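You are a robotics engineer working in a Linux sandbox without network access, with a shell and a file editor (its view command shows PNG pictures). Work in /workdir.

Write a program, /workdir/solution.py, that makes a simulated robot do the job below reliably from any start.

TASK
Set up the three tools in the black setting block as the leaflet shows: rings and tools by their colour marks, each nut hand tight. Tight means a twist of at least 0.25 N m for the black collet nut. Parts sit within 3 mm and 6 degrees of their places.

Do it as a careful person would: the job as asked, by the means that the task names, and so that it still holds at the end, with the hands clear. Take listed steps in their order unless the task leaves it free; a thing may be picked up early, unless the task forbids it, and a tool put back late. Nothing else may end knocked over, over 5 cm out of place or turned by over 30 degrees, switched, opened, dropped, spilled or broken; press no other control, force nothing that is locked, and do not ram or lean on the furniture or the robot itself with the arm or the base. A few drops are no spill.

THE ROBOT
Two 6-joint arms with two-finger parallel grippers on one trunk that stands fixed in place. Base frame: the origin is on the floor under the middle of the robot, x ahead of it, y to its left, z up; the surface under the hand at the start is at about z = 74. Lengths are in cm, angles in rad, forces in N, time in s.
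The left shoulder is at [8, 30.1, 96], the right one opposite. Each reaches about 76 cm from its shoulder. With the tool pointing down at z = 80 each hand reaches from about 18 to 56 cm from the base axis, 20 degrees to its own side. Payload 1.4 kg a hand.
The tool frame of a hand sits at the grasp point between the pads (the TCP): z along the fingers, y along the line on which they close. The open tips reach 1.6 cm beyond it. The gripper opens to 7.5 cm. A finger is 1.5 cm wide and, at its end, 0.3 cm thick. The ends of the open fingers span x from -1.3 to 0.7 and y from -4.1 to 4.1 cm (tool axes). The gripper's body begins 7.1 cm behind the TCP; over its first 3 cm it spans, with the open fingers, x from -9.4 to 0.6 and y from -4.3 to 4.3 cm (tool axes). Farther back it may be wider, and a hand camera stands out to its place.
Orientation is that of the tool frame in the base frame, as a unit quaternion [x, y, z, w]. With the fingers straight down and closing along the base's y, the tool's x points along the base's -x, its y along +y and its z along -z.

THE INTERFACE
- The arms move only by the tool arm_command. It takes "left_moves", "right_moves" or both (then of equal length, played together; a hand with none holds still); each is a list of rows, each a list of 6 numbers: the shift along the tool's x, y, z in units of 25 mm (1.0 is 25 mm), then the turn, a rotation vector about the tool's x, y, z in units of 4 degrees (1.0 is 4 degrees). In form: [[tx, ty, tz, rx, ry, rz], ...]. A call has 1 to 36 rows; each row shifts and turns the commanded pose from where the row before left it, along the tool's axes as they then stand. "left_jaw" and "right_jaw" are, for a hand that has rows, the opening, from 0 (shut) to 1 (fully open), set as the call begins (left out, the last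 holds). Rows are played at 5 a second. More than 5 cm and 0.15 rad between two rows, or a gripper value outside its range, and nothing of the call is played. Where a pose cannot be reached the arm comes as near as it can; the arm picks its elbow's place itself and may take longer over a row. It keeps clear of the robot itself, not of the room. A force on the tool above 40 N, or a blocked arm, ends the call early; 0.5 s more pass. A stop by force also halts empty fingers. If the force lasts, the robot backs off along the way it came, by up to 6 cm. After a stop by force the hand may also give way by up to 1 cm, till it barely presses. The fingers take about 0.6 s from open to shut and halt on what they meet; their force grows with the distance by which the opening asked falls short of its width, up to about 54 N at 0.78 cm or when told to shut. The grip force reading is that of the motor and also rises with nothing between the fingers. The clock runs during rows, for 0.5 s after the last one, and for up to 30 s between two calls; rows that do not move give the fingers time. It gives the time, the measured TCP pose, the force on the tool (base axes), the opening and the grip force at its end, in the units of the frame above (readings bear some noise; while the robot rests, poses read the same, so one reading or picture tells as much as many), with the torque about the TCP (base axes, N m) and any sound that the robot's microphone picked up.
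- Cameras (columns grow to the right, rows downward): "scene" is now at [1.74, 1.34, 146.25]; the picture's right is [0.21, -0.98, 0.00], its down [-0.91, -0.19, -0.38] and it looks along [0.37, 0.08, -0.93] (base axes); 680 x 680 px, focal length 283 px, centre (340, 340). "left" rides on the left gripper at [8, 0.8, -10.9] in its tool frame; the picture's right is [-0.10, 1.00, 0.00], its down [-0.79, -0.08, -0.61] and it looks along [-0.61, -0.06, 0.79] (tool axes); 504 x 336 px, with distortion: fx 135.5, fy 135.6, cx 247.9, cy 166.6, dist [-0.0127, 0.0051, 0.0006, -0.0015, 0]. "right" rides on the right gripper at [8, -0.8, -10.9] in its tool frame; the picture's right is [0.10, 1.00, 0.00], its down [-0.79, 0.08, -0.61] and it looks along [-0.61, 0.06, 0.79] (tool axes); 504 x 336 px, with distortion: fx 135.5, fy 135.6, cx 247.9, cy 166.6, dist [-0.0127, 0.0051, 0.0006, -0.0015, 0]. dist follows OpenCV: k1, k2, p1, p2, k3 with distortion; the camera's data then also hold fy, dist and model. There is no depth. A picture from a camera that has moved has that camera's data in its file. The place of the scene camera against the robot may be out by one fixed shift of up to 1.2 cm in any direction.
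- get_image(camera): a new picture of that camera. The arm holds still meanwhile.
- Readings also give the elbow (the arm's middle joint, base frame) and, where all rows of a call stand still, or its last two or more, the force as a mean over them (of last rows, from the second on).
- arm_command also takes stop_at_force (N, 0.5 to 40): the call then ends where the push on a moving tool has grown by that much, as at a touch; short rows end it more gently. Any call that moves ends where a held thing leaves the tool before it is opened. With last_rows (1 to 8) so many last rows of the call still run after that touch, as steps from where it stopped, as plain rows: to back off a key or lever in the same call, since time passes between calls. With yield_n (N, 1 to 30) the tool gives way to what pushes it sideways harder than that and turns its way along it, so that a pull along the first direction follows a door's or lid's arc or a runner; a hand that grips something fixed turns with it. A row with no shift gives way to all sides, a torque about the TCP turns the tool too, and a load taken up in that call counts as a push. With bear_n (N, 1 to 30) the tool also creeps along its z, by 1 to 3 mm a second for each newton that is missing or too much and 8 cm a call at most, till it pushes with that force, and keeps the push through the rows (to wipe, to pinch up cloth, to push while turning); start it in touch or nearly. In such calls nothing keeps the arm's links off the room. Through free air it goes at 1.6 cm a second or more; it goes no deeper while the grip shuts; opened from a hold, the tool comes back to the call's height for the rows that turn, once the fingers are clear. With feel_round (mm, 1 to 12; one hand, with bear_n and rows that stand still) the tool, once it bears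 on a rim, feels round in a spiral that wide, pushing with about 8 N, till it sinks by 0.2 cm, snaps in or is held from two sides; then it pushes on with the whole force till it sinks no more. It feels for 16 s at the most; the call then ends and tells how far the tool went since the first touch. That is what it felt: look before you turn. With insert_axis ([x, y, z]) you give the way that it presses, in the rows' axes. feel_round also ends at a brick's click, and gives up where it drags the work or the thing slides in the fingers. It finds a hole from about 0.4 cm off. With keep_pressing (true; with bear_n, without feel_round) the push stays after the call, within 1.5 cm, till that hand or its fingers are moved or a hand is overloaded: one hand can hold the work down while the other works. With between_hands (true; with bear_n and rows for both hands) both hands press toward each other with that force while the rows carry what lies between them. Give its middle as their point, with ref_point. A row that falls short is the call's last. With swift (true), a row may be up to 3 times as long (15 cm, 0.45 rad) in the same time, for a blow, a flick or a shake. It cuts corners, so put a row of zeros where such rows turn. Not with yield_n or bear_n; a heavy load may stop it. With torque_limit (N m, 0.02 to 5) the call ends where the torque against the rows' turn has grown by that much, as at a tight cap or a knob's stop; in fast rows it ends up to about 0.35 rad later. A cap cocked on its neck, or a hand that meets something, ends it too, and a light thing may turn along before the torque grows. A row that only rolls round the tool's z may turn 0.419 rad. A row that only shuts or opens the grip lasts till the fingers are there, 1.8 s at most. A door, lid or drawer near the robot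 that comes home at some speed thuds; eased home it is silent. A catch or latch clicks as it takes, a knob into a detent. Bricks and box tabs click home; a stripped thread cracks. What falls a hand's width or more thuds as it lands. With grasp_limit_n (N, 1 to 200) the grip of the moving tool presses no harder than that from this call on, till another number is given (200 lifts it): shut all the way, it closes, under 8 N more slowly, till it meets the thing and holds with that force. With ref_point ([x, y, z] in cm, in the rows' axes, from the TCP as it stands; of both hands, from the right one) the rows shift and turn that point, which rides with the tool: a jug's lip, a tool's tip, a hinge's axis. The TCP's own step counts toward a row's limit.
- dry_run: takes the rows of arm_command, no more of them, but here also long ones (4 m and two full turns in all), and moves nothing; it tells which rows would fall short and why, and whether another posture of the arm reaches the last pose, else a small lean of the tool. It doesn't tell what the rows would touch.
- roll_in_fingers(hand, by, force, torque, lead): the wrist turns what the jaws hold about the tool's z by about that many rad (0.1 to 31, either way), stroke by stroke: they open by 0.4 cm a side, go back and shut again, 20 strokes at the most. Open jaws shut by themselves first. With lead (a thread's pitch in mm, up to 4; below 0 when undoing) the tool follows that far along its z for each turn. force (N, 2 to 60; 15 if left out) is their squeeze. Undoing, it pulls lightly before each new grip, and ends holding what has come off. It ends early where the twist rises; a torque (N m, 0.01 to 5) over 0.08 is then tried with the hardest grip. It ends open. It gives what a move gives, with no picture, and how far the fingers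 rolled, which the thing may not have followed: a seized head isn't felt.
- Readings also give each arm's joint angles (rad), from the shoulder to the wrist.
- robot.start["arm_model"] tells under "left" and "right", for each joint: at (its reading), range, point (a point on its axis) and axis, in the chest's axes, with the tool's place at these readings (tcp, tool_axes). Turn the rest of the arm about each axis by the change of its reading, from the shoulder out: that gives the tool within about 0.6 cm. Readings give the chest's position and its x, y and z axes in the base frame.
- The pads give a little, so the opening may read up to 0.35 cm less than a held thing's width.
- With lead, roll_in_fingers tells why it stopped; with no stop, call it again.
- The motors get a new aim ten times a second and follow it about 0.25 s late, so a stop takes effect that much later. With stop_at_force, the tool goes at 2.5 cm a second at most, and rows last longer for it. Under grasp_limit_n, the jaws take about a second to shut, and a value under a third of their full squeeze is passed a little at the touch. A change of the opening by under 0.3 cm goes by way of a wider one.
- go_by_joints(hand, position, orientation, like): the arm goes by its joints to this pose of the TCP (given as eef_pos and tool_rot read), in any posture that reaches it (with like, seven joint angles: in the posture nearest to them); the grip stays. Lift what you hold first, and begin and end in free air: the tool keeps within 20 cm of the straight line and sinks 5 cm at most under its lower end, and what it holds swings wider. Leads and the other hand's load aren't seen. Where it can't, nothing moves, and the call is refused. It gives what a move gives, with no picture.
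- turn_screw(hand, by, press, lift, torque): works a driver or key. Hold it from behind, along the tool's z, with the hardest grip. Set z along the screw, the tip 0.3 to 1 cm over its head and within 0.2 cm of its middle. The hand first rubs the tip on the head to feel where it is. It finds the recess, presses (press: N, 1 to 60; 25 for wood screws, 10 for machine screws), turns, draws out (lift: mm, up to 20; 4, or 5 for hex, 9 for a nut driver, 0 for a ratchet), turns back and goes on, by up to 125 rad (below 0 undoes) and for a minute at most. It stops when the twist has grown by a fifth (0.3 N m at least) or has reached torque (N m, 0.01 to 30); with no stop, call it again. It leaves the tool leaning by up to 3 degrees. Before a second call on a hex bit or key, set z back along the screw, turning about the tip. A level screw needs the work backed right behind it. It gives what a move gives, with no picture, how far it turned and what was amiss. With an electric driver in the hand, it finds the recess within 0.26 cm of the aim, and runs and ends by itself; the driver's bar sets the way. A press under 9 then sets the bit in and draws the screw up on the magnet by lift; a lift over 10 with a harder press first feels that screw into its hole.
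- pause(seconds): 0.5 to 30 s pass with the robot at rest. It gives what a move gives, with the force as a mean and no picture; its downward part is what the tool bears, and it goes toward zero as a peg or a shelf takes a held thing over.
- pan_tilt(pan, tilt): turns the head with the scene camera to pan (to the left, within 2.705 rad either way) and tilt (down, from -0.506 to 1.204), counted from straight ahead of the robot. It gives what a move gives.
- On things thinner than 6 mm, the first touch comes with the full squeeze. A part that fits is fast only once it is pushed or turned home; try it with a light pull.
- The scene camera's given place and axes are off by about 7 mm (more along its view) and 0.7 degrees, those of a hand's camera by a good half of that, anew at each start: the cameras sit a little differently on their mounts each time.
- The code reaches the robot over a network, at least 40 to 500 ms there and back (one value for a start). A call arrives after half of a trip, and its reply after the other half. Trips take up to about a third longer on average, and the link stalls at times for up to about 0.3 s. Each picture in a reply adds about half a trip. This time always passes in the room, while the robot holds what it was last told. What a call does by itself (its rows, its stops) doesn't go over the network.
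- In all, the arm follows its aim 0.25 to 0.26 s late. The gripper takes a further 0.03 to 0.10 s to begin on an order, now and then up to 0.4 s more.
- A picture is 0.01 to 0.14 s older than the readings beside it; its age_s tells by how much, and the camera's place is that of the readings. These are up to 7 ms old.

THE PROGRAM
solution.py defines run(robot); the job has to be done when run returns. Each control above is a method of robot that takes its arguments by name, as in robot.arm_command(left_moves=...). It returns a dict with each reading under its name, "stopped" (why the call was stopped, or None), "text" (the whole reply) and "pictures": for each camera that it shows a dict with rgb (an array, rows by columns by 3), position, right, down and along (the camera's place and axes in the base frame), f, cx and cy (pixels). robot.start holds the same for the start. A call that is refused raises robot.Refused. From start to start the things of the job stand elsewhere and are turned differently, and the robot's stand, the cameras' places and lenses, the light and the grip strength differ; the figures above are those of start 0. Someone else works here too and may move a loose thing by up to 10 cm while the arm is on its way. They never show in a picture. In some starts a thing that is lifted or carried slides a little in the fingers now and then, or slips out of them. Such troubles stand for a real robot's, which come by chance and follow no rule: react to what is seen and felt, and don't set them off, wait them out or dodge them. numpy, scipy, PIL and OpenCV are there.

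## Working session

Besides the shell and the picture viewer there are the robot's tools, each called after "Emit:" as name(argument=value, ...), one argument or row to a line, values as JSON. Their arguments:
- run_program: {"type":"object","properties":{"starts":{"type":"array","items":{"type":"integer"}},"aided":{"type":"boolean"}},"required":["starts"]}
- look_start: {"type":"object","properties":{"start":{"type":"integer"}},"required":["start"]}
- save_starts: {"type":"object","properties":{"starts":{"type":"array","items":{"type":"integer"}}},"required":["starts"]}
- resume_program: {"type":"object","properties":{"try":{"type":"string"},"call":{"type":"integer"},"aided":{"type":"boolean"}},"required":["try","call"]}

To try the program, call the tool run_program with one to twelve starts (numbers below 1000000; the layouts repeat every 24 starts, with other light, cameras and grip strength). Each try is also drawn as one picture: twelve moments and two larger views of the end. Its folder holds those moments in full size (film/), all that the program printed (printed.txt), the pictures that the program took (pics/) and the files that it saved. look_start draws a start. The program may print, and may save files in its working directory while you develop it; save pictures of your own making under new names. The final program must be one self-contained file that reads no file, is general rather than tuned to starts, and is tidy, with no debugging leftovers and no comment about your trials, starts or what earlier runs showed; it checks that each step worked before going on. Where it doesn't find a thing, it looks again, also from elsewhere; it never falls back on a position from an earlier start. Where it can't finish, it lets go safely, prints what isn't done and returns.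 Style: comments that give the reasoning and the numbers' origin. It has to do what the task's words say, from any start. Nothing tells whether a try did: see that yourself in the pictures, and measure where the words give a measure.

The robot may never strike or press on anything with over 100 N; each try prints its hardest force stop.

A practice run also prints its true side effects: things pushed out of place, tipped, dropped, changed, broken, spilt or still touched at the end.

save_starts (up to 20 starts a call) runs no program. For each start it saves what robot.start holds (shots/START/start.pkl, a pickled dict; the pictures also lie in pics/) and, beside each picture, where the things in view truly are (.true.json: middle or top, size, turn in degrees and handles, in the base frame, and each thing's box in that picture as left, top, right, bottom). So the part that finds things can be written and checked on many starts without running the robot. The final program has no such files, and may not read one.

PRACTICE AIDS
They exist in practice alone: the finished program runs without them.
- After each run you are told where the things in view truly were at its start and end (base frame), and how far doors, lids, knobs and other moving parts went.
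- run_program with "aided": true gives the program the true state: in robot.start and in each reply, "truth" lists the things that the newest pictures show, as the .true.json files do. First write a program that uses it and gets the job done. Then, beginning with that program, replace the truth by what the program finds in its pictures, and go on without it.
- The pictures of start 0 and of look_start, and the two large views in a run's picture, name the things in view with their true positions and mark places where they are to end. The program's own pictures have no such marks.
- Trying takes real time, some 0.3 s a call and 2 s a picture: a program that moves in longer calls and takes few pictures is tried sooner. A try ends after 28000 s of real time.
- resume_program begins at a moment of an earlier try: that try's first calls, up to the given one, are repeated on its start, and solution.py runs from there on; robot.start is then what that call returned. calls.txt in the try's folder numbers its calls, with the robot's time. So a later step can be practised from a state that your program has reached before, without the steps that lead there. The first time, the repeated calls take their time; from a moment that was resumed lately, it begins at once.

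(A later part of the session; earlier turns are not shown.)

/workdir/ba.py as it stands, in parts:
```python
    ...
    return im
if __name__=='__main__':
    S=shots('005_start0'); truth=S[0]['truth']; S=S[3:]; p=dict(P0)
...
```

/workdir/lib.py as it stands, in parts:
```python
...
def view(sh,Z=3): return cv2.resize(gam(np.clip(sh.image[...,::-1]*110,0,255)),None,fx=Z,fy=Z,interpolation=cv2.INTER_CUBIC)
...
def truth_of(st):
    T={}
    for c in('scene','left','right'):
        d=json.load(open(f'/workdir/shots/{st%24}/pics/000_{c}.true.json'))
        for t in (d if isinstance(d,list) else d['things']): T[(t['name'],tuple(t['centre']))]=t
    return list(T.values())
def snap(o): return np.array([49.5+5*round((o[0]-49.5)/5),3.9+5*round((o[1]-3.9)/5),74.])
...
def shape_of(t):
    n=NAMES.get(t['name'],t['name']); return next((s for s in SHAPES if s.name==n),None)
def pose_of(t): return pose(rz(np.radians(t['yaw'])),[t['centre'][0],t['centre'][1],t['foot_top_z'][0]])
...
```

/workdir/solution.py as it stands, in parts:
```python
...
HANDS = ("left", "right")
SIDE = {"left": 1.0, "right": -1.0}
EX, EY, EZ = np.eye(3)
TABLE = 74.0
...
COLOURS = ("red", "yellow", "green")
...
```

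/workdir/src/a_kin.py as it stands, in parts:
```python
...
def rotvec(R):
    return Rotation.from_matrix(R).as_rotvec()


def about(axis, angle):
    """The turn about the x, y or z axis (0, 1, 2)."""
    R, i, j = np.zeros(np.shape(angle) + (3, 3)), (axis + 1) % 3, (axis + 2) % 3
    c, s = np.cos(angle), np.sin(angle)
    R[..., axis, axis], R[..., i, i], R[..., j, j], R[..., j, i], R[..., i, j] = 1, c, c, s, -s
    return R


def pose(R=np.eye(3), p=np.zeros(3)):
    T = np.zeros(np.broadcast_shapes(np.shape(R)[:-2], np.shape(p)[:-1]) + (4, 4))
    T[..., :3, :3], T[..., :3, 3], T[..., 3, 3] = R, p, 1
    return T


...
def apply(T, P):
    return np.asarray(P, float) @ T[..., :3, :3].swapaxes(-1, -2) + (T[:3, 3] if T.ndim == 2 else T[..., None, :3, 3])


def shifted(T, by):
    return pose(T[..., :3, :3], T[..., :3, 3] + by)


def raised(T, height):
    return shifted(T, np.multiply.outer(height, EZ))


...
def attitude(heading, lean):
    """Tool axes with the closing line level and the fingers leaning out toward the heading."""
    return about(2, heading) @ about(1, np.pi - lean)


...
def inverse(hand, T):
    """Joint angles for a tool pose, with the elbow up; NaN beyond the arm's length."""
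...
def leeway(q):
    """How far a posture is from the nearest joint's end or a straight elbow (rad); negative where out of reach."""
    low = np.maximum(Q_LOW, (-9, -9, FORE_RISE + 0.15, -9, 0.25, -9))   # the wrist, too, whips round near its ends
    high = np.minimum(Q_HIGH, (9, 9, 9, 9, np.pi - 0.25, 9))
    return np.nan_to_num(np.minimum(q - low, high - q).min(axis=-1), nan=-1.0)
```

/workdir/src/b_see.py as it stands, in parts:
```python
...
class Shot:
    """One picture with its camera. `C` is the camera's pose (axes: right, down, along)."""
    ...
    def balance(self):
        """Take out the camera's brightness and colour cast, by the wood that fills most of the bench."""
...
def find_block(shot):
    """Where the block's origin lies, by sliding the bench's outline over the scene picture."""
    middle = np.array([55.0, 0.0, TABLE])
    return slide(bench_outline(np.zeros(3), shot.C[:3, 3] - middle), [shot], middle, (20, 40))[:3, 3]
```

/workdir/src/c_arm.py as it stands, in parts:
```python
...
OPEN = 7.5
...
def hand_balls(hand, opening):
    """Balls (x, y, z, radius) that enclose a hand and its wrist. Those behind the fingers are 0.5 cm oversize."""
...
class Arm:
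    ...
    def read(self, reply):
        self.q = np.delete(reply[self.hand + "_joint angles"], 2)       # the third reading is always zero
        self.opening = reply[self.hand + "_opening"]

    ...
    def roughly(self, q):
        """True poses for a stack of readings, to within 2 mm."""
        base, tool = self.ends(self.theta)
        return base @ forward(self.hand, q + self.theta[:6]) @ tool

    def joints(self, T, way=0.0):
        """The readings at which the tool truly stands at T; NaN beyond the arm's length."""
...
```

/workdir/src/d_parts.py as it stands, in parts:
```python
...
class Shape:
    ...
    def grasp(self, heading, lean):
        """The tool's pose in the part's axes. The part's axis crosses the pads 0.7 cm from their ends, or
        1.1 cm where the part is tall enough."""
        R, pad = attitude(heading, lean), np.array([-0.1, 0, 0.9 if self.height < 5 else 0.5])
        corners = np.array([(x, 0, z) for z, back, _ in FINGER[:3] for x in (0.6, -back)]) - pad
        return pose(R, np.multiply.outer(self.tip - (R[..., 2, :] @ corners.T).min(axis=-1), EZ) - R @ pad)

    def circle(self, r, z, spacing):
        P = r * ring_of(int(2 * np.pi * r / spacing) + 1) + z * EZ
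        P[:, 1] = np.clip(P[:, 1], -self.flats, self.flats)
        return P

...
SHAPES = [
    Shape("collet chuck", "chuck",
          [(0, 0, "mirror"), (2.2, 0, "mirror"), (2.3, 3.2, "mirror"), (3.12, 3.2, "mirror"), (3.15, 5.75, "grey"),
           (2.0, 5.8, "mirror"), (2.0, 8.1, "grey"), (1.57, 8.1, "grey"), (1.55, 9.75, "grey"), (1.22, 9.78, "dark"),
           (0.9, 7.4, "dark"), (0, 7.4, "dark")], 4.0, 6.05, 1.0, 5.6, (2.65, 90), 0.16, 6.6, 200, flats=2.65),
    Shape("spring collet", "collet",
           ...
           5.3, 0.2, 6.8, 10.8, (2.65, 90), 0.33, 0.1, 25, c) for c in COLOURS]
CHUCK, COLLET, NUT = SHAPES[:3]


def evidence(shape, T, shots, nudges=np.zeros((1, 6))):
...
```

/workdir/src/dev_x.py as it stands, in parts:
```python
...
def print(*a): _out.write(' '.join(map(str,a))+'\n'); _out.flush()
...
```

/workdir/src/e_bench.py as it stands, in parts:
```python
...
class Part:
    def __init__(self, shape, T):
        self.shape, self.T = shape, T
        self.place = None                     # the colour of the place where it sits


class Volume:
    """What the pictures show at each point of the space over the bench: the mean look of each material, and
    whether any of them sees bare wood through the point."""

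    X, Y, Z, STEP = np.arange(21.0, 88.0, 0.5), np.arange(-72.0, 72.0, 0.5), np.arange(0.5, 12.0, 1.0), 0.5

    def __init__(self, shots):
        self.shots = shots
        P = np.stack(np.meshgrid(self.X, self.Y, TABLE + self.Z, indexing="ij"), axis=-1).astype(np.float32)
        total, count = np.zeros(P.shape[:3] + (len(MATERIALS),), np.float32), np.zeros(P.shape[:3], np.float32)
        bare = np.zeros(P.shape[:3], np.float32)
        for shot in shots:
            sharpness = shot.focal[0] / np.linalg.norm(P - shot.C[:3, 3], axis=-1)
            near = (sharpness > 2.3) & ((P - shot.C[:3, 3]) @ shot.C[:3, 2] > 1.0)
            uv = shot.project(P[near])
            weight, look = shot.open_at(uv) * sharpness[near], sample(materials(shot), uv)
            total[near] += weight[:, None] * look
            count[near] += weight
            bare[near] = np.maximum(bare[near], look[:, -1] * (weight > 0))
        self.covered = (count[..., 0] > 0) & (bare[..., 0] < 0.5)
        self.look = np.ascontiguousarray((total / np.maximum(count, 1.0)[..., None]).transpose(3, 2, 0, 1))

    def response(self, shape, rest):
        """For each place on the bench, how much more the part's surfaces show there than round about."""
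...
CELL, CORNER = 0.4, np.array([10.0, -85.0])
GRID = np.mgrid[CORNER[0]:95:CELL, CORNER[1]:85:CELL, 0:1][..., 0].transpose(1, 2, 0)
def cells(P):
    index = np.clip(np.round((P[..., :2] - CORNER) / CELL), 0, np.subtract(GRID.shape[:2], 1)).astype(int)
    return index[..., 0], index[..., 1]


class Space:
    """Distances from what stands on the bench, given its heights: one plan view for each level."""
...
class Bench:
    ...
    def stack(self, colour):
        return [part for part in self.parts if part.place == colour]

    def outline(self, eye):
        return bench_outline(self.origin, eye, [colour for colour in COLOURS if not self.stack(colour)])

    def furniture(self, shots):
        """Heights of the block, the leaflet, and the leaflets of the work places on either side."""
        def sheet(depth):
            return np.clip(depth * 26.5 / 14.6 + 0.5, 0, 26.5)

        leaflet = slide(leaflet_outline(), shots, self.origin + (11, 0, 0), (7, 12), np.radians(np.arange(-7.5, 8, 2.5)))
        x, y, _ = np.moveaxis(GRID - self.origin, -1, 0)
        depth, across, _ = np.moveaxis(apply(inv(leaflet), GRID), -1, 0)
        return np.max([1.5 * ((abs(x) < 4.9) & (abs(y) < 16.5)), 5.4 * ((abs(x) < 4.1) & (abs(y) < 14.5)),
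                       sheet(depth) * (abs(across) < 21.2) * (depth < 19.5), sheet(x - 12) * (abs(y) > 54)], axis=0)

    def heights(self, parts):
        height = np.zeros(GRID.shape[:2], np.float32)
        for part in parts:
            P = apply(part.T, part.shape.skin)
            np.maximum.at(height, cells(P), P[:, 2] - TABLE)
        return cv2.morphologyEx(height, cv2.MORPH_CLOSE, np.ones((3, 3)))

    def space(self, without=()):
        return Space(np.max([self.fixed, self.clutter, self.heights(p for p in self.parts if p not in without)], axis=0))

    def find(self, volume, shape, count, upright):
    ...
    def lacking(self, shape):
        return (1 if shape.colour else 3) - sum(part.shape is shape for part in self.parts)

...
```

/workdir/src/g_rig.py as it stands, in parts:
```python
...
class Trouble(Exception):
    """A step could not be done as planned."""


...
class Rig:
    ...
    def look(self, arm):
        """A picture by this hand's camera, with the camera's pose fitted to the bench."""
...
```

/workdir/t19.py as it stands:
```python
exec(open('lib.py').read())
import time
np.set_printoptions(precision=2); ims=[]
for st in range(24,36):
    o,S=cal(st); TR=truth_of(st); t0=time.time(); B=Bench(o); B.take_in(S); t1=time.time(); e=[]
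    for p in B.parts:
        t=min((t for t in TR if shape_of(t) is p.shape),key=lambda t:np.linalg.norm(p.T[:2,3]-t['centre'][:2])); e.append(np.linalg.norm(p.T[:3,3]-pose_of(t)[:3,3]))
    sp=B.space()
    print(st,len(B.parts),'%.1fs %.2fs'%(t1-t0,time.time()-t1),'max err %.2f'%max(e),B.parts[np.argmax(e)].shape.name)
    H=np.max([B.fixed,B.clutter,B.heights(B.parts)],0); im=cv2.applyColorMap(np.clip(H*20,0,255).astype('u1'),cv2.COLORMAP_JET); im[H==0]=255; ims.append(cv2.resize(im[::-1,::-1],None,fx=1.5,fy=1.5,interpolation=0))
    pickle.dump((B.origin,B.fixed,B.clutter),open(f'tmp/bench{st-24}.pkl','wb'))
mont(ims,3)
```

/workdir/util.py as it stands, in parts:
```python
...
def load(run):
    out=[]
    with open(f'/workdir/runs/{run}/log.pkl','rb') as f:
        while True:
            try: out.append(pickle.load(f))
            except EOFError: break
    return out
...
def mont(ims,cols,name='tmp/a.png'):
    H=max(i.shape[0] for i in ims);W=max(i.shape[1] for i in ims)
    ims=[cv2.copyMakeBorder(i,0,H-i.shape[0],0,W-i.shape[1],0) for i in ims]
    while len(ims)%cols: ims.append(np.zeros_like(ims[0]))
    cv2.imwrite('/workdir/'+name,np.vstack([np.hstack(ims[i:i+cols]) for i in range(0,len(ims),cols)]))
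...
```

View /workdir/tmp/a.png

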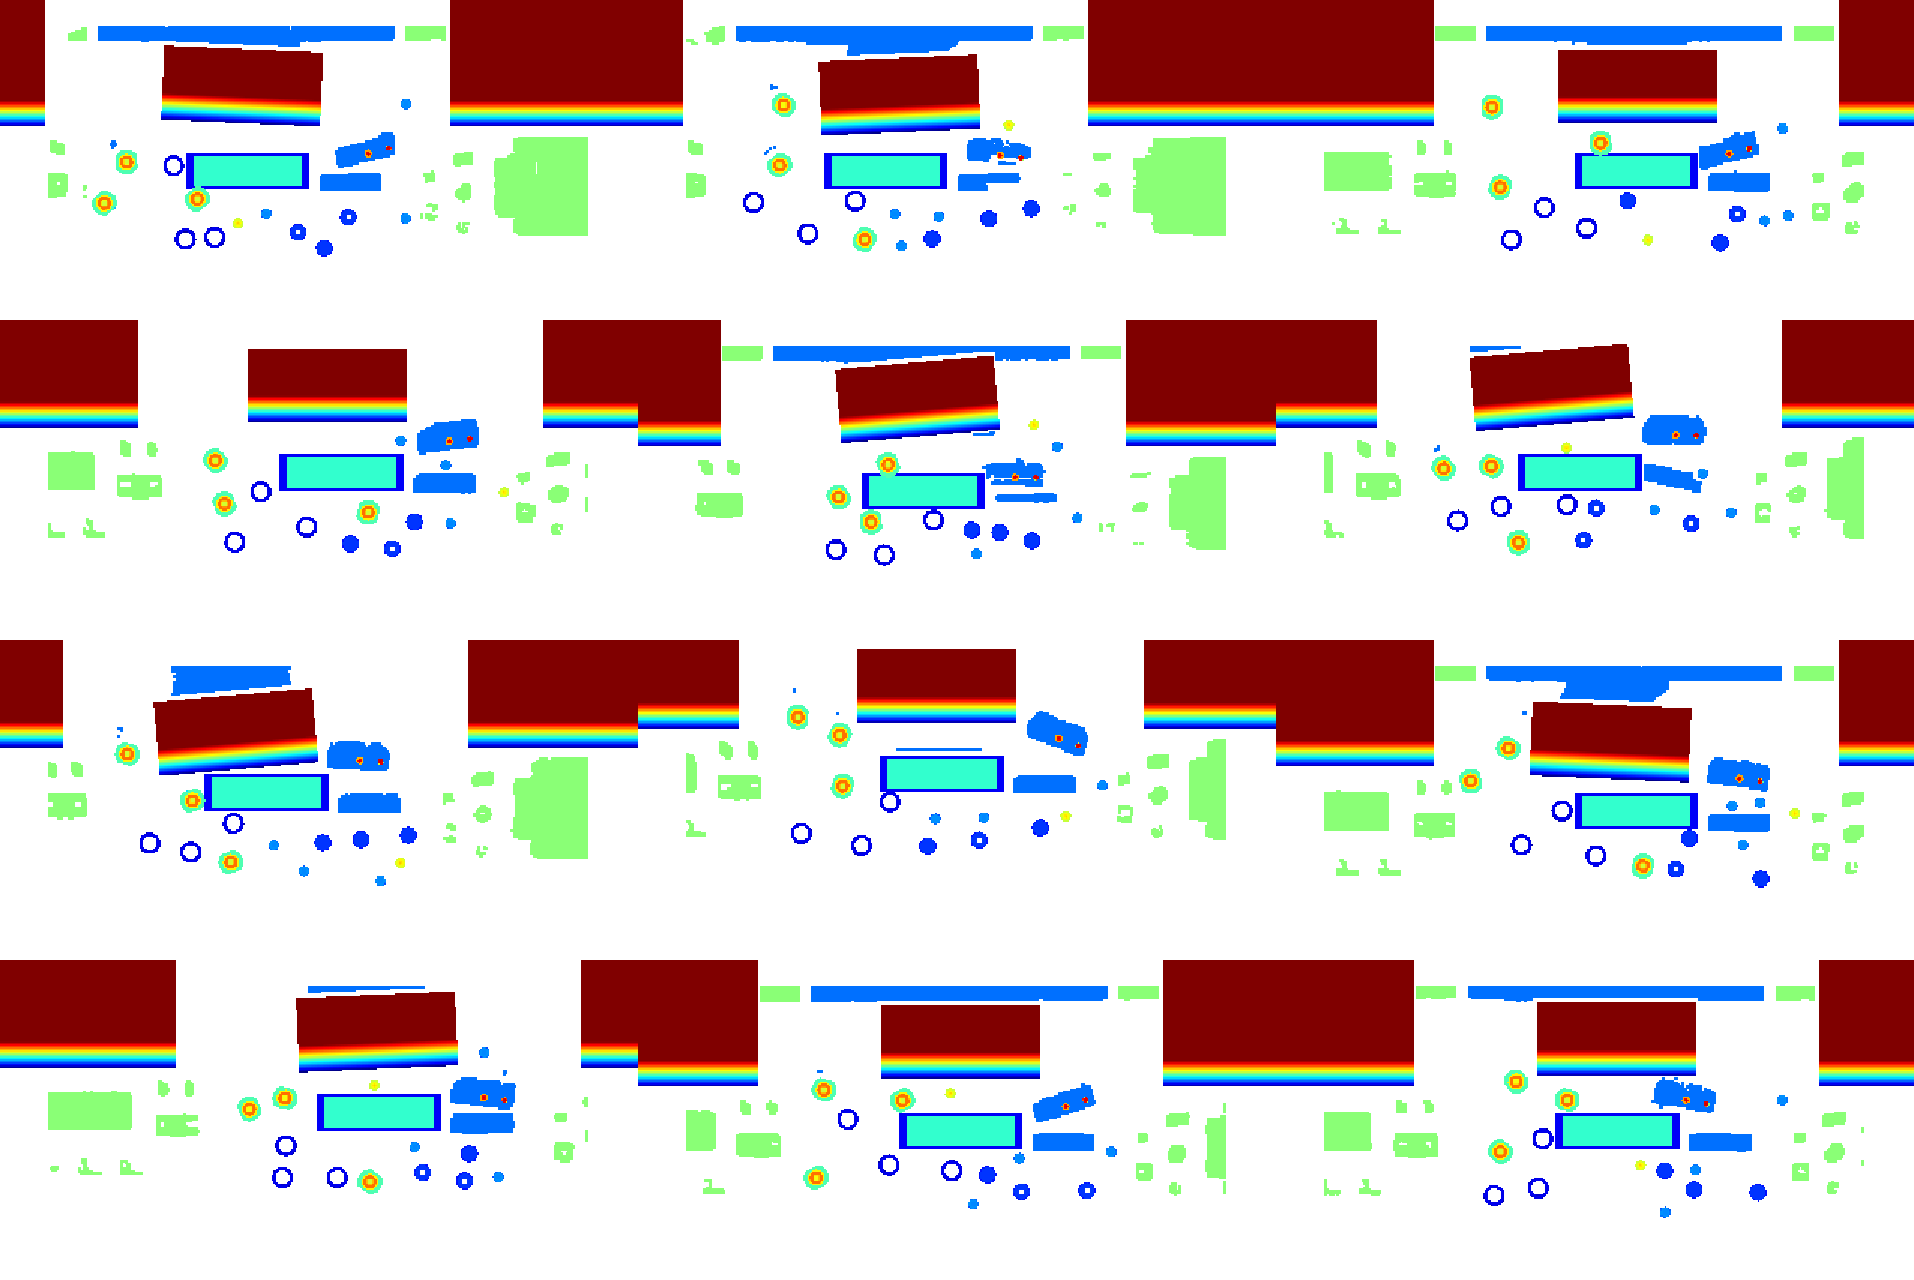

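```bash
cd /workdir; python3 - <<'E'
p='/workdir/src/e_bench.py'; s=open(p).read()
s=s.replace('''        self.covered = (count[..., 0] > 0) & (bare[..., 0] < 0.5)
        self.look = np.ascontiguousarray((total / np.maximum(count, 1.0)[..., None]).transpose(3, 2, 0, 1))
''','''        self.look = np.ascontiguousarray((total / np.maximum(count, 1.0)[..., None]).transpose(3, 2, 0, 1))
        self.covered = (count[..., 0] > 0) & ((bare[..., 0] < 0.5) | (self.look[-1, 0] < 0.2))
''')
open(p,'w').write(s)
E
cat > src/f_plan.py <<'E'


# ---------------------------------------------------------------------------------------------
# Choosing grasps and ways

class Trouble(Exception):
    """A step could not be done as planned."""


LEANS = np.radians([0, 10, 20, 28, 35, 41, 46, 50, 54, 58, 62, 67])
HEADINGS = np.radians(np.arange(-180, 180, 10))
CARRY_GAP = 2.2                               # cm; the tool strays by about 1 cm on the way


def strain(arm, T, rise, space, opening):
    """A cost for each tool pose, also to be reached from `rise` above. It grows near the joints' ends, with a
    bent wrist and near other things, and is infinite where the pose can't be had."""
    q = arm.joints(T)
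    room = np.minimum(leeway(q), leeway(arm.joints(raised(T, rise))) + 0.03)
    gap = np.zeros(room.shape)
    gap[room > 0.06] = space.gap(T[room > 0.06], hand_balls(arm.hand, opening))
    cost = (6 * np.maximum(0.35 - room, 0) + 4 * np.maximum(1.4 - gap, 0) ** 2
            + 0.5 * (q[..., 4] - np.pi / 2) ** 2 + 0.1 * q[..., 5] ** 2)
    return np.where(gap > 0.15, cost, np.inf)


def spins(shape):
    """The turns about its axis that leave a part the same, in steps of HEADINGS."""
    return (0, len(HEADINGS) // 2) if shape is CHUCK else range(len(HEADINGS))


def rise_over(shape, goal):
    """How high over its goal a part is brought before it is lowered."""
    return max(shape.entry - shape.seat + 1.3, shape.hover) if goal[2, 3] > TABLE + 0.5 else shape.hover


class Planner:
    """Rates the ways of taking one part from pose to pose, in the room that the other things leave."""

    def __init__(self, bench, arms, part):
        self.bench, self.arms, self.part, self.shape = bench, arms, part, part.shape
        self.grasps = self.shape.grasp(HEADINGS, LEANS[:, None])
        self.around = bench.space(without=[part] + bench.stack(part.place or ""))

    def table(self, T, space, rise):
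        """The strain of each arm, lean and heading, with the part at T."""
        return np.array([strain(arm, T @ self.grasps, rise, space, self.shape.opening) for arm in self.arms])

    def taking(self, T):
        return self.table(T, self.around, self.shape.hover) + (LEANS[:, None] - 0.35) ** 2

    def putting(self, T, colour=None):
        """As `taking`, at the best of the spins that the goal allows."""
        space = self.bench.space(without=[self.part] + self.bench.stack(colour)) if colour else self.around
        table = self.table(T, space, rise_over(self.shape, T))
        return np.min([np.roll(table, k, axis=-1) for k in spins(self.shape)], axis=0)

    def stopovers(self):
        """Where the part can wait for another grasp: on a free patch of the bench, or, a tool, in an empty collet."""
        if self.shape.step == "tool":
            yield from ((self.bench.seat(self.shape, colour), colour) for colour in COLOURS
                        if colour != self.part.place and self.bench.stack(colour)[-1].shape is NUT)
            if self.shape.width < 2:                                    # the slim ones don't stand on their own
                return
        front = self.bench.origin[0] - 24.5
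        free = self.around.away[..., 0] * (GRID[..., 0] > front + 6) * (GRID[..., 0] < 52)
        for _ in range(8):
            at = np.unravel_index(np.argmax(np.minimum(free, 7) - 0.06 * np.linalg.norm(GRID - (40, 0, 0), axis=-1)), free.shape)
            if free[at] > self.shape.radius + 2:
                turns = (0, np.pi / 3, -np.pi / 3) if self.shape is CHUCK else (0,)
                yield from ((pose(about(2, turn), GRID[at] + TABLE * EZ), None) for turn in turns)
            free = free * (np.linalg.norm(GRID - GRID[at], axis=-1) > 6)

    def best(self, colour):
        """The next move toward the place of this colour: total cost, arm, grasp, goal, and the goal's colour."""
        seat = self.bench.seat(self.shape, colour)
        taking, putting = self.taking(self.part.T), self.putting(seat, colour)
        options = [(taking + putting, seat, colour)]
        if options[0][0].min() > 6:                                     # a stopover costs about that much
            options += [(taking + self.putting(T, place) + (self.taking_at(T, place) + putting).min() + 5, T, place)
                        for T, place in self.stopovers() if place != colour]
        costs, goal, place = min(options, key=lambda option: option[0].min())
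        arm, lean, heading = np.unravel_index(np.argmin(costs), costs.shape)
        return costs.min(), self.arms[arm], self.grasps[lean, heading], goal, place

    def taking_at(self, T, colour):
        space = self.bench.space(without=[self.part] + self.bench.stack(colour)) if colour else self.around
        return self.table(T, space, self.shape.hover)


def paced(arm, vias):
    """Rows of readings through the vias: at most 3.2 cm and 0.1 rad a row, with corners and ends rounded off."""
    rows = [vias[0]] * 5
    for a, b in zip(vias, vias[1:]):
        T = arm.roughly(np.linspace(a, b, 9))
        way = np.linalg.norm(np.diff(T[:, :3, 3], axis=0), axis=1).max()
        turn = np.linalg.norm(rotvec(T[1:, :3, :3] @ T[:-1, :3, :3].swapaxes(1, 2)), axis=1).max()
        rows += list(np.linspace(a, b, int(np.ceil(max(8 * way / 3.2, 8 * turn / 0.1, np.abs(b - a).max() / 0.13))) + 1)[1:])
    rows = np.array(rows + [vias[-1]] * 4)
    return sum(weight * rows[k:len(rows) - 4 + k] for k, weight in enumerate((0.1, 0.25, 0.3, 0.25, 0.1)))[1:]


def lifted(arm, q, height, inward):
    """The posture with the tool brought up to this height and drawn toward the shoulder, further if it must."""
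    T = arm.roughly(q)
    toward = (SHOULDER[arm.hand] - T[:3, 3]) * (1, 1, 0)
    pulls = np.outer(inward + np.arange(0, 12, 1.0), toward / np.linalg.norm(toward))
    options = arm.joints(shifted(raised(T, max(height - T[2, 3], 0)), pulls))
    good = leeway(options) > min(0.1, leeway(q) - 0.01)
    return options[np.argmax(good)] if good.any() else q


def find_way(arm, goal, space, balls):
    """The lowest way from the arm's posture to the goal posture that keeps clear. Near its ends, where things
    may be closer anyway, the clearance only has to grow."""
    start, best = arm.wanted, (-np.inf, None)
    lowest = min(arm.roughly(start)[2, 3], arm.roughly(goal)[2, 3])
    for inward in (0, 7, 15):
        for height in np.arange(lowest, max(112, lowest + 1), 2.5):
            rows = paced(arm, [start, lifted(arm, start, height, inward), lifted(arm, goal, height, inward), goal])
            ends = np.vstack([start, rows])
            T = arm.roughly(np.linspace(ends[:-1], ends[1:], 3, axis=1).reshape(-1, 6))
            gap, P = space.gap(T, balls), T[:, :3, 3]
            wanted = np.minimum(CARRY_GAP, np.minimum(*(gap[k] - 0.4 + 0.25 * np.linalg.norm(P - P[k], axis=1) for k in (0, -1))))
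            if (gap >= wanted).all():
                return rows
            best = max(best, ((gap - wanted).min(), rows), key=lambda way: way[0])
    if best[0] < -1.0:
        raise Trouble("no clear way for the %s arm" % arm.hand)
    return best[1]


def best_stroke(arms, seat, space, leans):
    """The arm, lean and span of headings in which a seated nut can be turned furthest at a time."""
    strokes = []
    for arm in arms:
        for lean, costs in zip(leans, strain(arm, seat @ NUT.grasp(HEADINGS - np.pi / 2, leans[:, None]), 0.5, space, OPEN - 1)):
            for first in range(len(HEADINGS)):
                n = int(np.cumprod(costs[first:first + 19] < 2.6).sum())
                if n > 2:
                    strokes.append((n - 2 * costs[first:first + n].mean(), arm, lean, HEADINGS[first + n - 1], HEADINGS[first]))
    return max(strokes, key=lambda stroke: stroke[0], default=(None,) * 5)[1:]
E
cat > t20.py <<'E'
# planner on all 24 layouts from truth
exec(open('lib.py').read().replace('[b-h]','[b-f]'))
import time
np.set_printoptions(precision=1)
class FakeArm(Arm):
    def __init__(s,h):
        s.hand=h; s.shoulder=pose(p=SHOULDER[h]); s.theta=np.zeros(24); s.way=np.zeros(6); s.local=np.zeros(6); s.q=s.wanted=s.local_q=inverse(h,pose(attitude(SIDE[h]*.8,1.25),(38,62*SIDE[h],114)))
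def bench_of(k):
    if os.path.exists(f'tmp/bench{k}.pkl'): o,f,c=pickle.load(open(f'tmp/bench{k}.pkl','rb')); B=Bench(o); B.fixed,B.clutter=f,c
    else:
        d=pickle.load(open(f'shots/{k}/start.pkl','rb')); sc=Shot(d['pictures']['scene']); sc.balance(); o=find_block(sc); B=Bench(o); B.fixed=B.furniture([sc]); so=snap(o); B.origin=so
        B.fixed=np.roll(B.fixed,np.round((so-o)[:2]/CELL).astype(int),(0,1)); B.clutter=0*B.fixed
    B.parts=[Part(shape_of(t),pose_of(t)) for t in truth_of(k) if shape_of(t)]
    return B
if __name__=='__main__':
  for k in map(int,sys.argv[1:] or range(24)):
    B=bench_of(k); arms=[FakeArm(h) for h in HANDS]; t0=time.time(); out=[]
    if len(B.parts)!=15: print(k,'parts',len(B.parts),[s.name for s in SHAPES if B.lacking(s)])
    for step in ('chuck','ring','collet','nut','tool'):
        for it in range(6):
            todo=[c for c in COLOURS if not any(p.shape.step==step and p.shape.colour in (None,c) for p in B.stack(c))]
            parts=[p for p in B.parts if p.shape.step==step and (not p.place or p.shape.colour not in (None,p.place))]
            if not parts: break
            M=[[Planner(B,arms,p).best(c) if p.shape.colour in (None,c) else (np.inf,) for c in todo] for p in parts]
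            C=np.array([[min(m[0],99) if len(m)>1 else 999 for m in r] for r in M]); I,J=linear_sum_assignment(C)
            i,j=(max if step=='tool' else min)(zip(I,J),key=lambda ij:C[ij]); cost,arm,G,goal,place=M[i][j]; p=parts[i]
            lean=np.degrees(np.arccos(-G[2,2]))
            if cost>4: out.append('%s%s>%s %s%.0f c%.1f%s'%(p.shape.name,p.T[:2,3].round(),todo[j],arm.hand[0],lean,cost,'' if place==todo[j] else ' VIA %s'%(place or goal[:2,3])))
            if not np.isfinite(cost): p.T,p.place=B.seat(p.shape,todo[j]),todo[j]; continue
            p.T,p.place=goal,place
            if step=='nut' and place:
                a,l,h1,h0=best_stroke(arms,B.seat(NUT,place),B.space(without=B.stack(place)),LEANS[:8]); out.append('[%s%.0f:%.0f]'%(a.hand[0],np.degrees(l),np.degrees(h1-h0)) if a else '[NONE]')
    for c in COLOURS:
        a,l,h1,h0=best_stroke(arms,B.seat(NUT,c),B.space(without=B.stack(c)),LEANS[5:9]); out.append('{%s%.0f:%.0f}'%(a.hand[0],np.degrees(l),np.degrees(h1-h0)) if a else '{NONE}')
    print(k,B.origin[:2],'%.0fs'%(time.time()-t0),' '.join(out))
E
python3 t19.py | tail -1; python3 t20.py
```

```text
35 15 6.9s 0.02s max err 0.13 countersink
0 [49.5 18.9] 4s [l10:180] [l20:180] [l10:180] {l41:180} {l41:140} {l41:170}
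1 [49.5 18.9] 4s [l10:180] [l10:180] [l20:180] {l41:180} {l41:140} {l41:170}
2 [ 49.5 -11.1] 4s [r10:180] [r10:180] [r35:150] {r41:150} {r41:130} {r41:180}
3 [54.5 -6.1] 4s [r28:170] [l50:140] [r46:140] {l50:140} {r41:110} {r41:160}
4 [49.5  8.9] 4s [l10:180] [r35:150] [l20:180] {l41:180} {l41:130} {r41:150}
5 [54.5  3.9] 4s [l28:160] [l50:140] [r46:140] countersink[61.  7.]>yellow l0 cinf {l41:160} {l41:110} {r46:140}
6 [54.5 13.9] 5s [l28:160] [l20:180] [l41:130] twist drill[ 62. -17.]>red r41 c5.1 VIA green {l41:170} {l41:130} {l41:130}
7 [59.5  3.9] 4s [l50:130] [l50:110] [r50:110] {l46:130} {l46:100} {r50:110}
8 [ 49.5 -11.1] 5s [r35:150] [r10:180] [r10:180] {r41:150} {r41:130} {r41:180}
9 [ 54.5 -16.1] 4s [r28:170] [r20:180] [r35:130] countersink[ 62. -15.]>yellow l0 cinf {r41:130} {r41:130} {r41:170}
10 [49.5 -1.1] 4s [r10:180] [r35:150] [l20:180] {l41:170} {r41:110} {r41:170}
11 [49.5 -6.1] 4s [r20:180] [r10:180] [l28:160] {l41:160} {r41:120} {r41:180}
12 [59.5  8.9] 5s spring collet[69.  7.]>yellow l0 cinf [l50:140] [l50:120] [r50:100] twist drill[ 68. -22.]>red r46 c5.2 VIA green {l46:140} {l46:110} {r54:100}
13 [49.5  3.9] 4s [l10:180] [l28:160] [r20:180] {l41:180} {l41:120} {r41:160}
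14 [54.5 -1.1] 3s [l41:150] [r46:120] [r35:150] {l41:150} {r41:100} {r41:150}
15 [59.5  3.9] 3s [l50:130] [l50:110] [r50:110] countersink[ 72. -31.]>yellow r58 c7.3 {l46:130} {l46:100} {r50:110}
16 [54.5 -6.1] 3s [r28:170] [r46:140] [l50:140] {l50:140} {r41:110} {r41:160}
17 [54.5 13.9] 3s [l28:160] [l20:180] [l41:130] twist drill[ 58. -22.]>red r41 c5.1 VIA green {l41:170} {l41:130} {l41:130}
18 [54.5  3.9] 3s [l28:160] [l50:140] [r46:140] {l41:160} {l41:110} {r46:140}
19 [54.5  8.9] 3s [l41:150] [l20:180] [r46:120] {l41:160} {l41:120} {r54:130}
20 [54.5 -1.1] 4s spring collet[ 70. -27.]>yellow l0 cinf [r35:150] [l41:150] [r46:120] countersink[62. -1.]>yellow l0 cinf {l41:150} {r41:100} {r41:150}
21 [54.5 13.9] 3s [l28:160] [l20:180] [l41:130] twist drill[ 61. -23.]>red r41 c5.1 VIA green {l41:170} {l41:130} {l41:130}
22 [49.5 -6.1] 3s [l28:160] [r10:180] [r20:180] {l41:160} {r41:120} {r41:180}
23 [49.5  3.9] 3s [l10:180] [r20:180] [l28:160] {l41:180} {l41:120} {r41:160}
```

```bash
cd /workdir; cat > t21.py <<'E'
exec(open('t20.py').read().split("if __name__")[0])
ims=[]
for k,xy in ((12,(69,7)),(20,(70,-27)),(15,(72,-31)),(5,(61,7)),(9,(62,-15)),(20,(62,-1))):
    B=bench_of(k); arms=[FakeArm(h) for h in HANDS]; p=min(B.parts,key=lambda p:np.linalg.norm(p.T[:2,3]-xy)); P=Planner(B,arms,p)
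    print(k,p.shape.name,p.T[:3,3],B.origin)
    best=None
    for a in arms:
        T=p.T@P.grasps; room=leeway(a.joints(T)); gap=P.around.gap(T,hand_balls(a.hand,p.shape.opening))
        for l in range(len(LEANS)):
            ok=room[l]>0.02
            if ok.any():
                h=np.argmax(np.where(ok,gap[l],-9)); print('  ',a.hand[0],'l%.0f h%.0f room %.2f gap %.2f'%(np.degrees(LEANS[l]),np.degrees(HEADINGS[h]),room[l,h],gap[l,h]),end=';')
                if best is None or gap[l,h]>best[0]: best=(gap[l,h],T[l,h],a)
    print()
    H=np.max([B.fixed,B.clutter,B.heights(B.parts)],0); im=cv2.applyColorMap(np.clip(H*20,0,255).astype('u1'),cv2.COLORMAP_JET); im[H==0]=255; K=4; im=cv2.resize(im,None,fx=K,fy=K,interpolation=0)
    b=hand_balls(best[2].hand,p.shape.opening)
    for c,r in zip(apply(best[1],b[:,:3]),b[:,3]): cv2.circle(im,tuple((((c[:2]-CORNER)/CELL+.5)*K).astype(int)[::-1].tolist()),int(r/CELL*K),(255,0,255),1)
    i,j=[int(v)*K for v in cells(p.T[:3,3])]; ims.append(im[i-300:i+120,j-280:j+280][::-1,::-1])
mont(ims,3)
E
python3 t21.py
```

```text
12 spring collet [68.6  6.8 74. ] [59.5  8.9 74. ]
   l l46 h140 room 0.17 gap 0.30;   l l50 h130 room 0.51 gap 0.20;   l l54 h140 room 0.56 gap -0.03;   l l58 h130 room 0.76 gap -0.37;   l l62 h120 room 0.88 gap -1.39;   l l67 h70 room 0.29 gap -2.79;   r l62 h160 room 0.18 gap -2.10;   r l67 h-180 room 0.35 gap -2.79;
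20 spring collet [ 69.8 -27.1  74. ] [54.5 -1.1 74. ]
   r l35 h-70 room 0.09 gap 0.29;   r l41 h-90 room 0.42 gap -0.33;   r l46 h-30 room 0.20 gap -0.42;   r l50 h-30 room 0.39 gap -0.24;   r l54 h-20 room 0.11 gap 0.14;   r l58 h-20 room 0.29 gap -0.26;   r l62 h-30 room 0.57 gap -1.39;   r l67 h-130 room 0.10 gap -2.79;
15 countersink [ 72.5 -31.3  74. ] [59.5  3.9 74. ]
   r l46 h80 room 0.34 gap -0.47;   r l50 h110 room 0.13 gap -0.48;   r l54 h110 room 0.37 gap -0.50;   r l58 h120 room 0.21 gap 0.25;   r l62 h120 room 0.38 gap 0.08;   r l67 h120 room 0.51 gap 0.10;
5 countersink [61.   7.4 74. ] [54.5  3.9 74. ]
   l l28 h-160 room 0.17 gap 1.97;   l l35 h-160 room 0.59 gap 2.23;   l l41 h-160 room 0.80 gap 2.18;   l l46 h-160 room 0.95 gap 1.89;   l l50 h-160 room 1.00 gap 1.80;   l l54 h-160 room 0.97 gap 1.70;   l l58 h-160 room 0.95 gap 1.61;   l l62 h-180 room 1.01 gap 1.10;   l l67 h-180 room 0.84 gap 0.42;   r l46 h-140 room 0.23 gap 1.53;   r l50 h-150 room 0.31 gap 1.77;   r l54 h-160 room 0.24 gap 1.70;   r l58 h-160 room 0.42 gap 1.61;   r l62 h-160 room 0.55 gap 1.03;   r l67 h-160 room 0.62 gap -0.08;
9 countersink [ 61.6 -15.   74. ] [ 54.5 -16.1  74. ]
   l l58 h60 room 0.06 gap -0.49;   l l62 h70 room 0.13 gap 0.70;   l l67 h80 room 0.04 gap 0.66;   r l28 h90 room 0.51 gap 2.60;   r l35 h90 room 0.80 gap 2.56;   r l41 h90 room 0.99 gap 2.48;   r l46 h90 room 1.12 gap 2.40;   r l50 h90 room 1.11 gap 2.33;   r l54 h90 room 1.09 gap 2.02;   r l58 h90 room 1.08 gap 1.88;   r l62 h90 room 0.99 gap 1.74;   r l67 h70 room 0.65 gap 0.66;
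20 countersink [62.4 -1.1 74. ] [54.5 -1.1 74. ]
   l l41 h70 room 0.24 gap 2.78;   l l46 h80 room 0.37 gap 2.55;   l l50 h80 room 0.54 gap 1.85;   l l54 h80 room 0.67 gap 1.33;   l l58 h80 room 0.78 gap 1.10;   l l62 h80 room 0.78 gap 1.10;   l l67 h80 room 0.74 gap 0.42;   r l35 h110 room 0.05 gap 2.23;   r l41 h80 room 0.29 gap 3.08;   r l46 h80 room 0.54 gap 2.55;   r l50 h70 room 0.51 gap 1.85;   r l54 h70 room 0.63 gap 1.33;   r l58 h70 room 0.68 gap 1.10;   r l62 h80 room 0.81 gap 1.10;   r l67 h80 room 0.77 gap 0.42;
```

View /workdir/tmp/a.png

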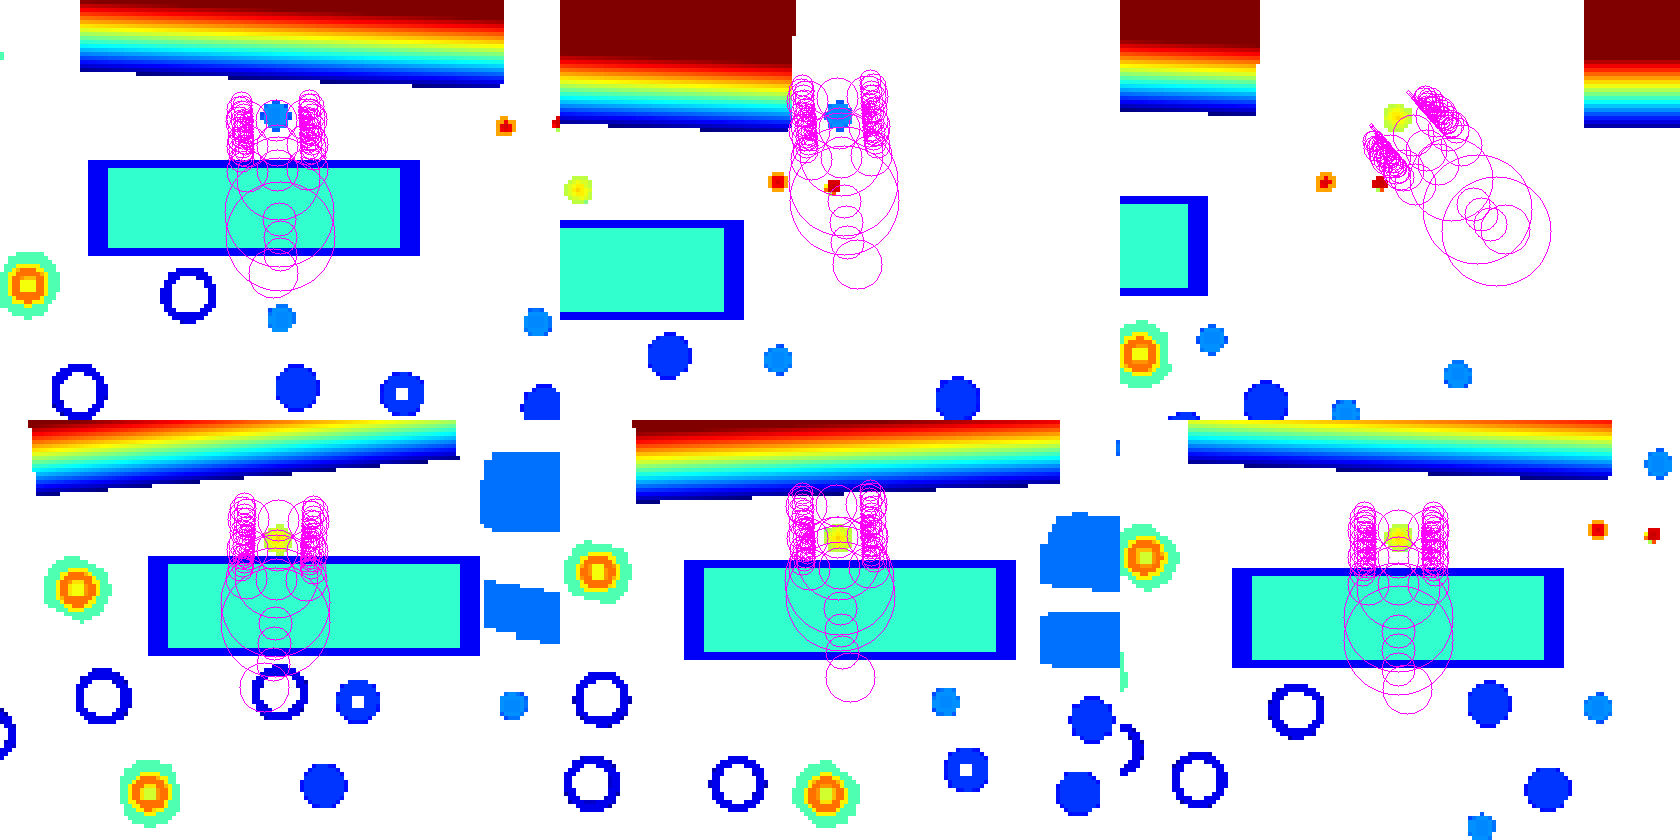

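```bash
cd /workdir; python3 - <<'E'
p='/workdir/src/e_bench.py'; s=open(p).read()
s=s.replace('''        return np.max([1.5 * ((abs(x) < 4.9) & (abs(y) < 16.5)), 5.4 * ((abs(x) < 4.1) & (abs(y) < 14.5)),
''','''        block, lugs = (abs(x) < 4.1) & (abs(y) < 14.5), (abs(x) > 2.4) & (abs((y + 5) % 10 - 5) < 1.9)
        return np.max([1.5 * ((abs(x) < 4.9) & (abs(y) < 16.5)), block * (4.0 + 1.4 * lugs),
''')
s=s.replace('''    def space(self, without=()):
        return Space(np.max([self.fixed, self.clutter, self.heights(p for p in self.parts if p not in without)], axis=0))
''','''    def space(self, without=(), built=False):
        """The room without these parts; `built`: as it will be once the chucks have their nuts on."""
        parts = [part for part in self.parts if part not in without]
        parts += [Part(shape, self.seat(shape, colour)) for shape in (CHUCK, NUT) for colour in COLOURS if built]
        return Space(np.max([self.fixed, self.clutter, self.heights(parts)], axis=0))
''')
open(p,'w').write(s)
p='/workdir/src/f_plan.py'; s=open(p).read()
s=s.replace("LEANS = np.radians([0, 10, 20, 28, 35, 41, 46, 50, 54, 58, 62, 67])","LEANS = np.radians(np.r_[0, 10, 18, 25, 30:66:3])")
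s=s.replace("    gap = np.zeros(room.shape)\n","    gap = np.full(room.shape, -9.0)\n")
s=s.replace("return np.where(gap > 0.15, cost, np.inf)","return np.where(gap > -0.4, cost, np.inf)                          # the balls are oversize by that much")
a=s.index('class Planner'); b=s.index('def paced')
s=s[:a]+'''class Move:
    """One carry of a part: with which arm and grasp, to which pose, and to which colour's place (None: the bench)."""

    def __init__(self, cost, part, arm, grasp, goal, place):
        self.cost, self.part, self.arm, self.grasp, self.goal, self.place = cost, part, arm, grasp, goal, place


class Planner:
    """Rates the ways of taking one part from pose to pose, in the room that the other things leave."""

    STOPOVER = 5.0                            # the cost of setting the part down and taking it anew

    def __init__(self, bench, arms, part):
        self.bench, self.arms, self.part, self.shape = bench, arms, part, part.shape
        self.grasps = self.shape.grasp(HEADINGS, LEANS[:, None])
        self.spaces = {}
        self.from_here = self.taking(part.T, part.place)

    def space(self, place):
        if place not in self.spaces:
            self.spaces[place] = self.bench.space([self.part] + (self.bench.stack(place) if place else []))
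        return self.spaces[place]

    def table(self, T, space, rise):
        """The strain of each arm, lean and heading, with the part at T."""
        return np.array([strain(arm, T @ self.grasps, rise, space, self.shape.opening) for arm in self.arms])

    def taking(self, T, place):
        """At a lean of some 20 degrees the camera has both the part and the block in view."""
        return self.table(T, self.space(place), self.shape.hover) + (LEANS[:, None] - 0.35) ** 2

    def putting(self, T, place):
        """The strain at the best of the spins that the goal allows."""
        table = self.table(T, self.space(place), rise_over(self.shape, T))
        return np.min([np.roll(table, k, axis=-1) for k in spins(self.shape)], axis=0)

    def move(self, costs, goal, place):
        arm, lean, heading = np.unravel_index(np.argmin(costs), costs.shape)
        return Move(costs.min(), self.part, self.arms[arm], self.grasps[lean, heading], goal, place)

    def stopovers(self):
        """Where the part can wait for another grasp: on a free patch of the bench, or, a tool, in an empty chuck."""
        if self.shape.step == "tool":
            yield from ((self.bench.seat(self.shape, colour), colour) for colour in COLOURS
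                        if any(part.shape is NUT for part in self.bench.stack(colour)[-1:]))
            if self.shape.width < 2:                                    # the slim ones don't stand on their own
                return
        ahead = GRID[..., 0] - self.bench.origin[0]
        free = self.space(None).away[..., 0] * (ahead > -20) * (ahead < 0)
        for _ in range(8):
            at = np.unravel_index(np.argmax(np.minimum(free, 7) - 0.06 * abs(GRID[..., 1])), free.shape)
            if free[at] > self.shape.radius + 2:
                turns = (0, np.pi / 3, -np.pi / 3) if self.shape is CHUCK else (0,)
                yield from ((pose(about(2, turn), GRID[at] + TABLE * EZ), None) for turn in turns)
            free = free * (np.linalg.norm(GRID - GRID[at], axis=-1) > 6)

    def detour(self, colour):
        """The best move to a stopover on the way to this colour's place."""
        last = self.putting(self.bench.seat(self.shape, colour), colour)
        moves = [self.move(self.from_here + self.putting(T, place) + (self.taking(T, place) + last).min() + self.STOPOVER,
                           T, place) for T, place in self.stopovers() if place != colour]
        return min(moves, key=lambda move: move.cost, default=self.move(last + np.inf, None, None))

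    def toward(self, colour):
        """The next move toward this colour's place."""
        seat = self.bench.seat(self.shape, colour)
        direct = self.move(self.from_here + self.putting(seat, colour), seat, colour)
        return direct if direct.cost < self.STOPOVER + 1 else min(direct, self.detour(colour), key=lambda move: move.cost)

    def walled_in(self):
        """Whether the chucks, once set up, will be in the way of taking this part."""
        later = self.table(self.part.T, self.bench.space([self.part], built=True), self.shape.hover)
        return later.min() > self.from_here.min() + 3


def next_move(bench, arms, step):
    """The move to make next in this step of the leaflet, or None when the step is done."""
    todo = [colour for colour in COLOURS if not bench.has(step, colour)]
    if not todo:
        return None
    if step == "chuck" and len(todo) == 3:
        for part in bench.parts:
            planner = Planner(bench, arms, part) if part.T[0, 3] > bench.origin[0] else None
            if planner and planner.walled_in():
                move = planner.detour(part.shape.colour or "yellow")
                if np.isfinite(move.cost):
                    return move
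    planners = [Planner(bench, arms, part) for part in bench.parts if part.shape.step == step and not part.done]
    moves = {(i, j): planner.toward(colour) for i, planner in enumerate(planners)
             for j, colour in enumerate(todo) if planner.shape.colour in (None, colour)}
    costs = np.full((len(planners), len(todo)), 999.0)
    for pair, move in moves.items():
        costs[pair] = min(move.cost, 99)
    shared_out = [moves[pair] for pair in zip(*linear_sum_assignment(costs)) if costs[pair] < 99]
    if not shared_out:
        raise Trouble("no %s in sight and reach for the %s place" % (step, todo[0]))
    # A tool that has to wait in another's chuck goes first, and on from there at once.
    return min(shared_out, key=lambda move: move.cost - 50 * any(
        place not in (None, move.part.shape.colour or place) for place in (move.place, move.part.place)))


'''+s[b:]
open(p,'w').write(s)
p='/workdir/src/e_bench.py'; s=open(p).read()
s=s.replace('''the colour of the place where it sits
''','''the colour of the place where it sits

    @property
    def done(self):
        return self.place is not None and self.shape.colour in (None, self.place)
''')
s=s.replace('''    def outline(self, eye):''','''    def has(self, step, colour):
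        return any(part.shape.step == step and part.done for part in self.stack(colour))

    def outline(self, eye):''')
s=s.replace('''        return [part for part in self.parts if part.place == colour]''','''        return sorted((part for part in self.parts if part.place == colour), key=lambda part: STEPS.index(part.shape.step))''')
open(p,'w').write(s)
p='/workdir/src/d_parts.py'; s=open(p).read()
s=s.replace('CHUCK, COLLET, NUT = SHAPES[:3]\n','CHUCK, COLLET, NUT = SHAPES[:3]\nSTEPS = ("chuck", "ring", "collet", "nut", "tool")                       # the leaflet\'s order\n')
open(p,'w').write(s)
p='/workdir/t20.py'; s=open(p).read()
a=s.index("    for step in ("); b=s.index("    for c in COLOURS:\n        a,l")
s=s[:a]+'''    for step in STEPS:
        for it in range(8):
            try: m=next_move(B,arms,step)
            except Trouble as e: out.append('!!'+str(e)); break
            if not m: break
            p=m.part
            if m.cost>4: out.append('%s%s>%s %s%.0f c%.1f'%(p.shape.name,p.T[:2,3].round(),m.place or m.goal[:2,3],m.arm.hand[0],np.degrees(np.arccos(-m.grasp[2,2])),m.cost))
            p.T,p.place=m.goal,m.place
'''+"    print(k,B.origin[:2],'%.0fs'%(time.time()-t0),' '.join(out))\n"
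open(p,'w').write(s)
E
python3 t19.py | tail -1; python3 t20.py
```

```text
35 15 6.0s 0.02s max err 0.13 countersink
0 [49.5 18.9] 3s twist drill[ 55. -19.]>green r39 c5.1
1 [49.5 18.9] 3s 
2 [ 49.5 -11.1] 3s 
3 [54.5 -6.1] 3s 
4 [49.5  8.9] 3s 
5 [54.5  3.9] 3s countersink[61.  7.]>[34.8 29.8] l33 c5.1
6 [54.5 13.9] 3s twist drill[ 62. -17.]>green r42 c5.2
7 [59.5  3.9] 3s 
8 [ 49.5 -11.1] 4s 
9 [ 54.5 -16.1] 3s countersink[ 62. -15.]>[34.8 19. ] r30 c5.0
10 [49.5 -1.1] 3s 
11 [49.5 -6.1] 3s 
12 [59.5  8.9] 3s spring collet[69.  7.]>[48.4 -1.4] l48 c9.8 twist drill[ 68. -22.]>green r45 c5.4
13 [49.5  3.9] 3s 
14 [54.5 -1.1] 3s 
15 [59.5  3.9] 3s collet chuck[68.  8.]>[39.6 -2.6] l48 c5.3
16 [54.5 -6.1] 3s collet chuck[62.  2.]>[34.8  3. ] l39 c5.2
17 [54.5 13.9] 3s twist drill[ 58. -22.]>green r42 c5.2
18 [54.5  3.9] 3s 
19 [54.5  8.9] 3s collet chuck[62. -4.]>[ 34.8 -19. ] r36 c5.2
20 [54.5 -1.1] 4s countersink[62. -1.]>[41.2 -0.2] r42 c5.2 spring collet[ 70. -27.]>yellow r36 c7.2
21 [54.5 13.9] 3s twist drill[ 61. -23.]>green r42 c5.2
22 [49.5 -6.1] 2s 
23 [49.5  3.9] 2s 
```

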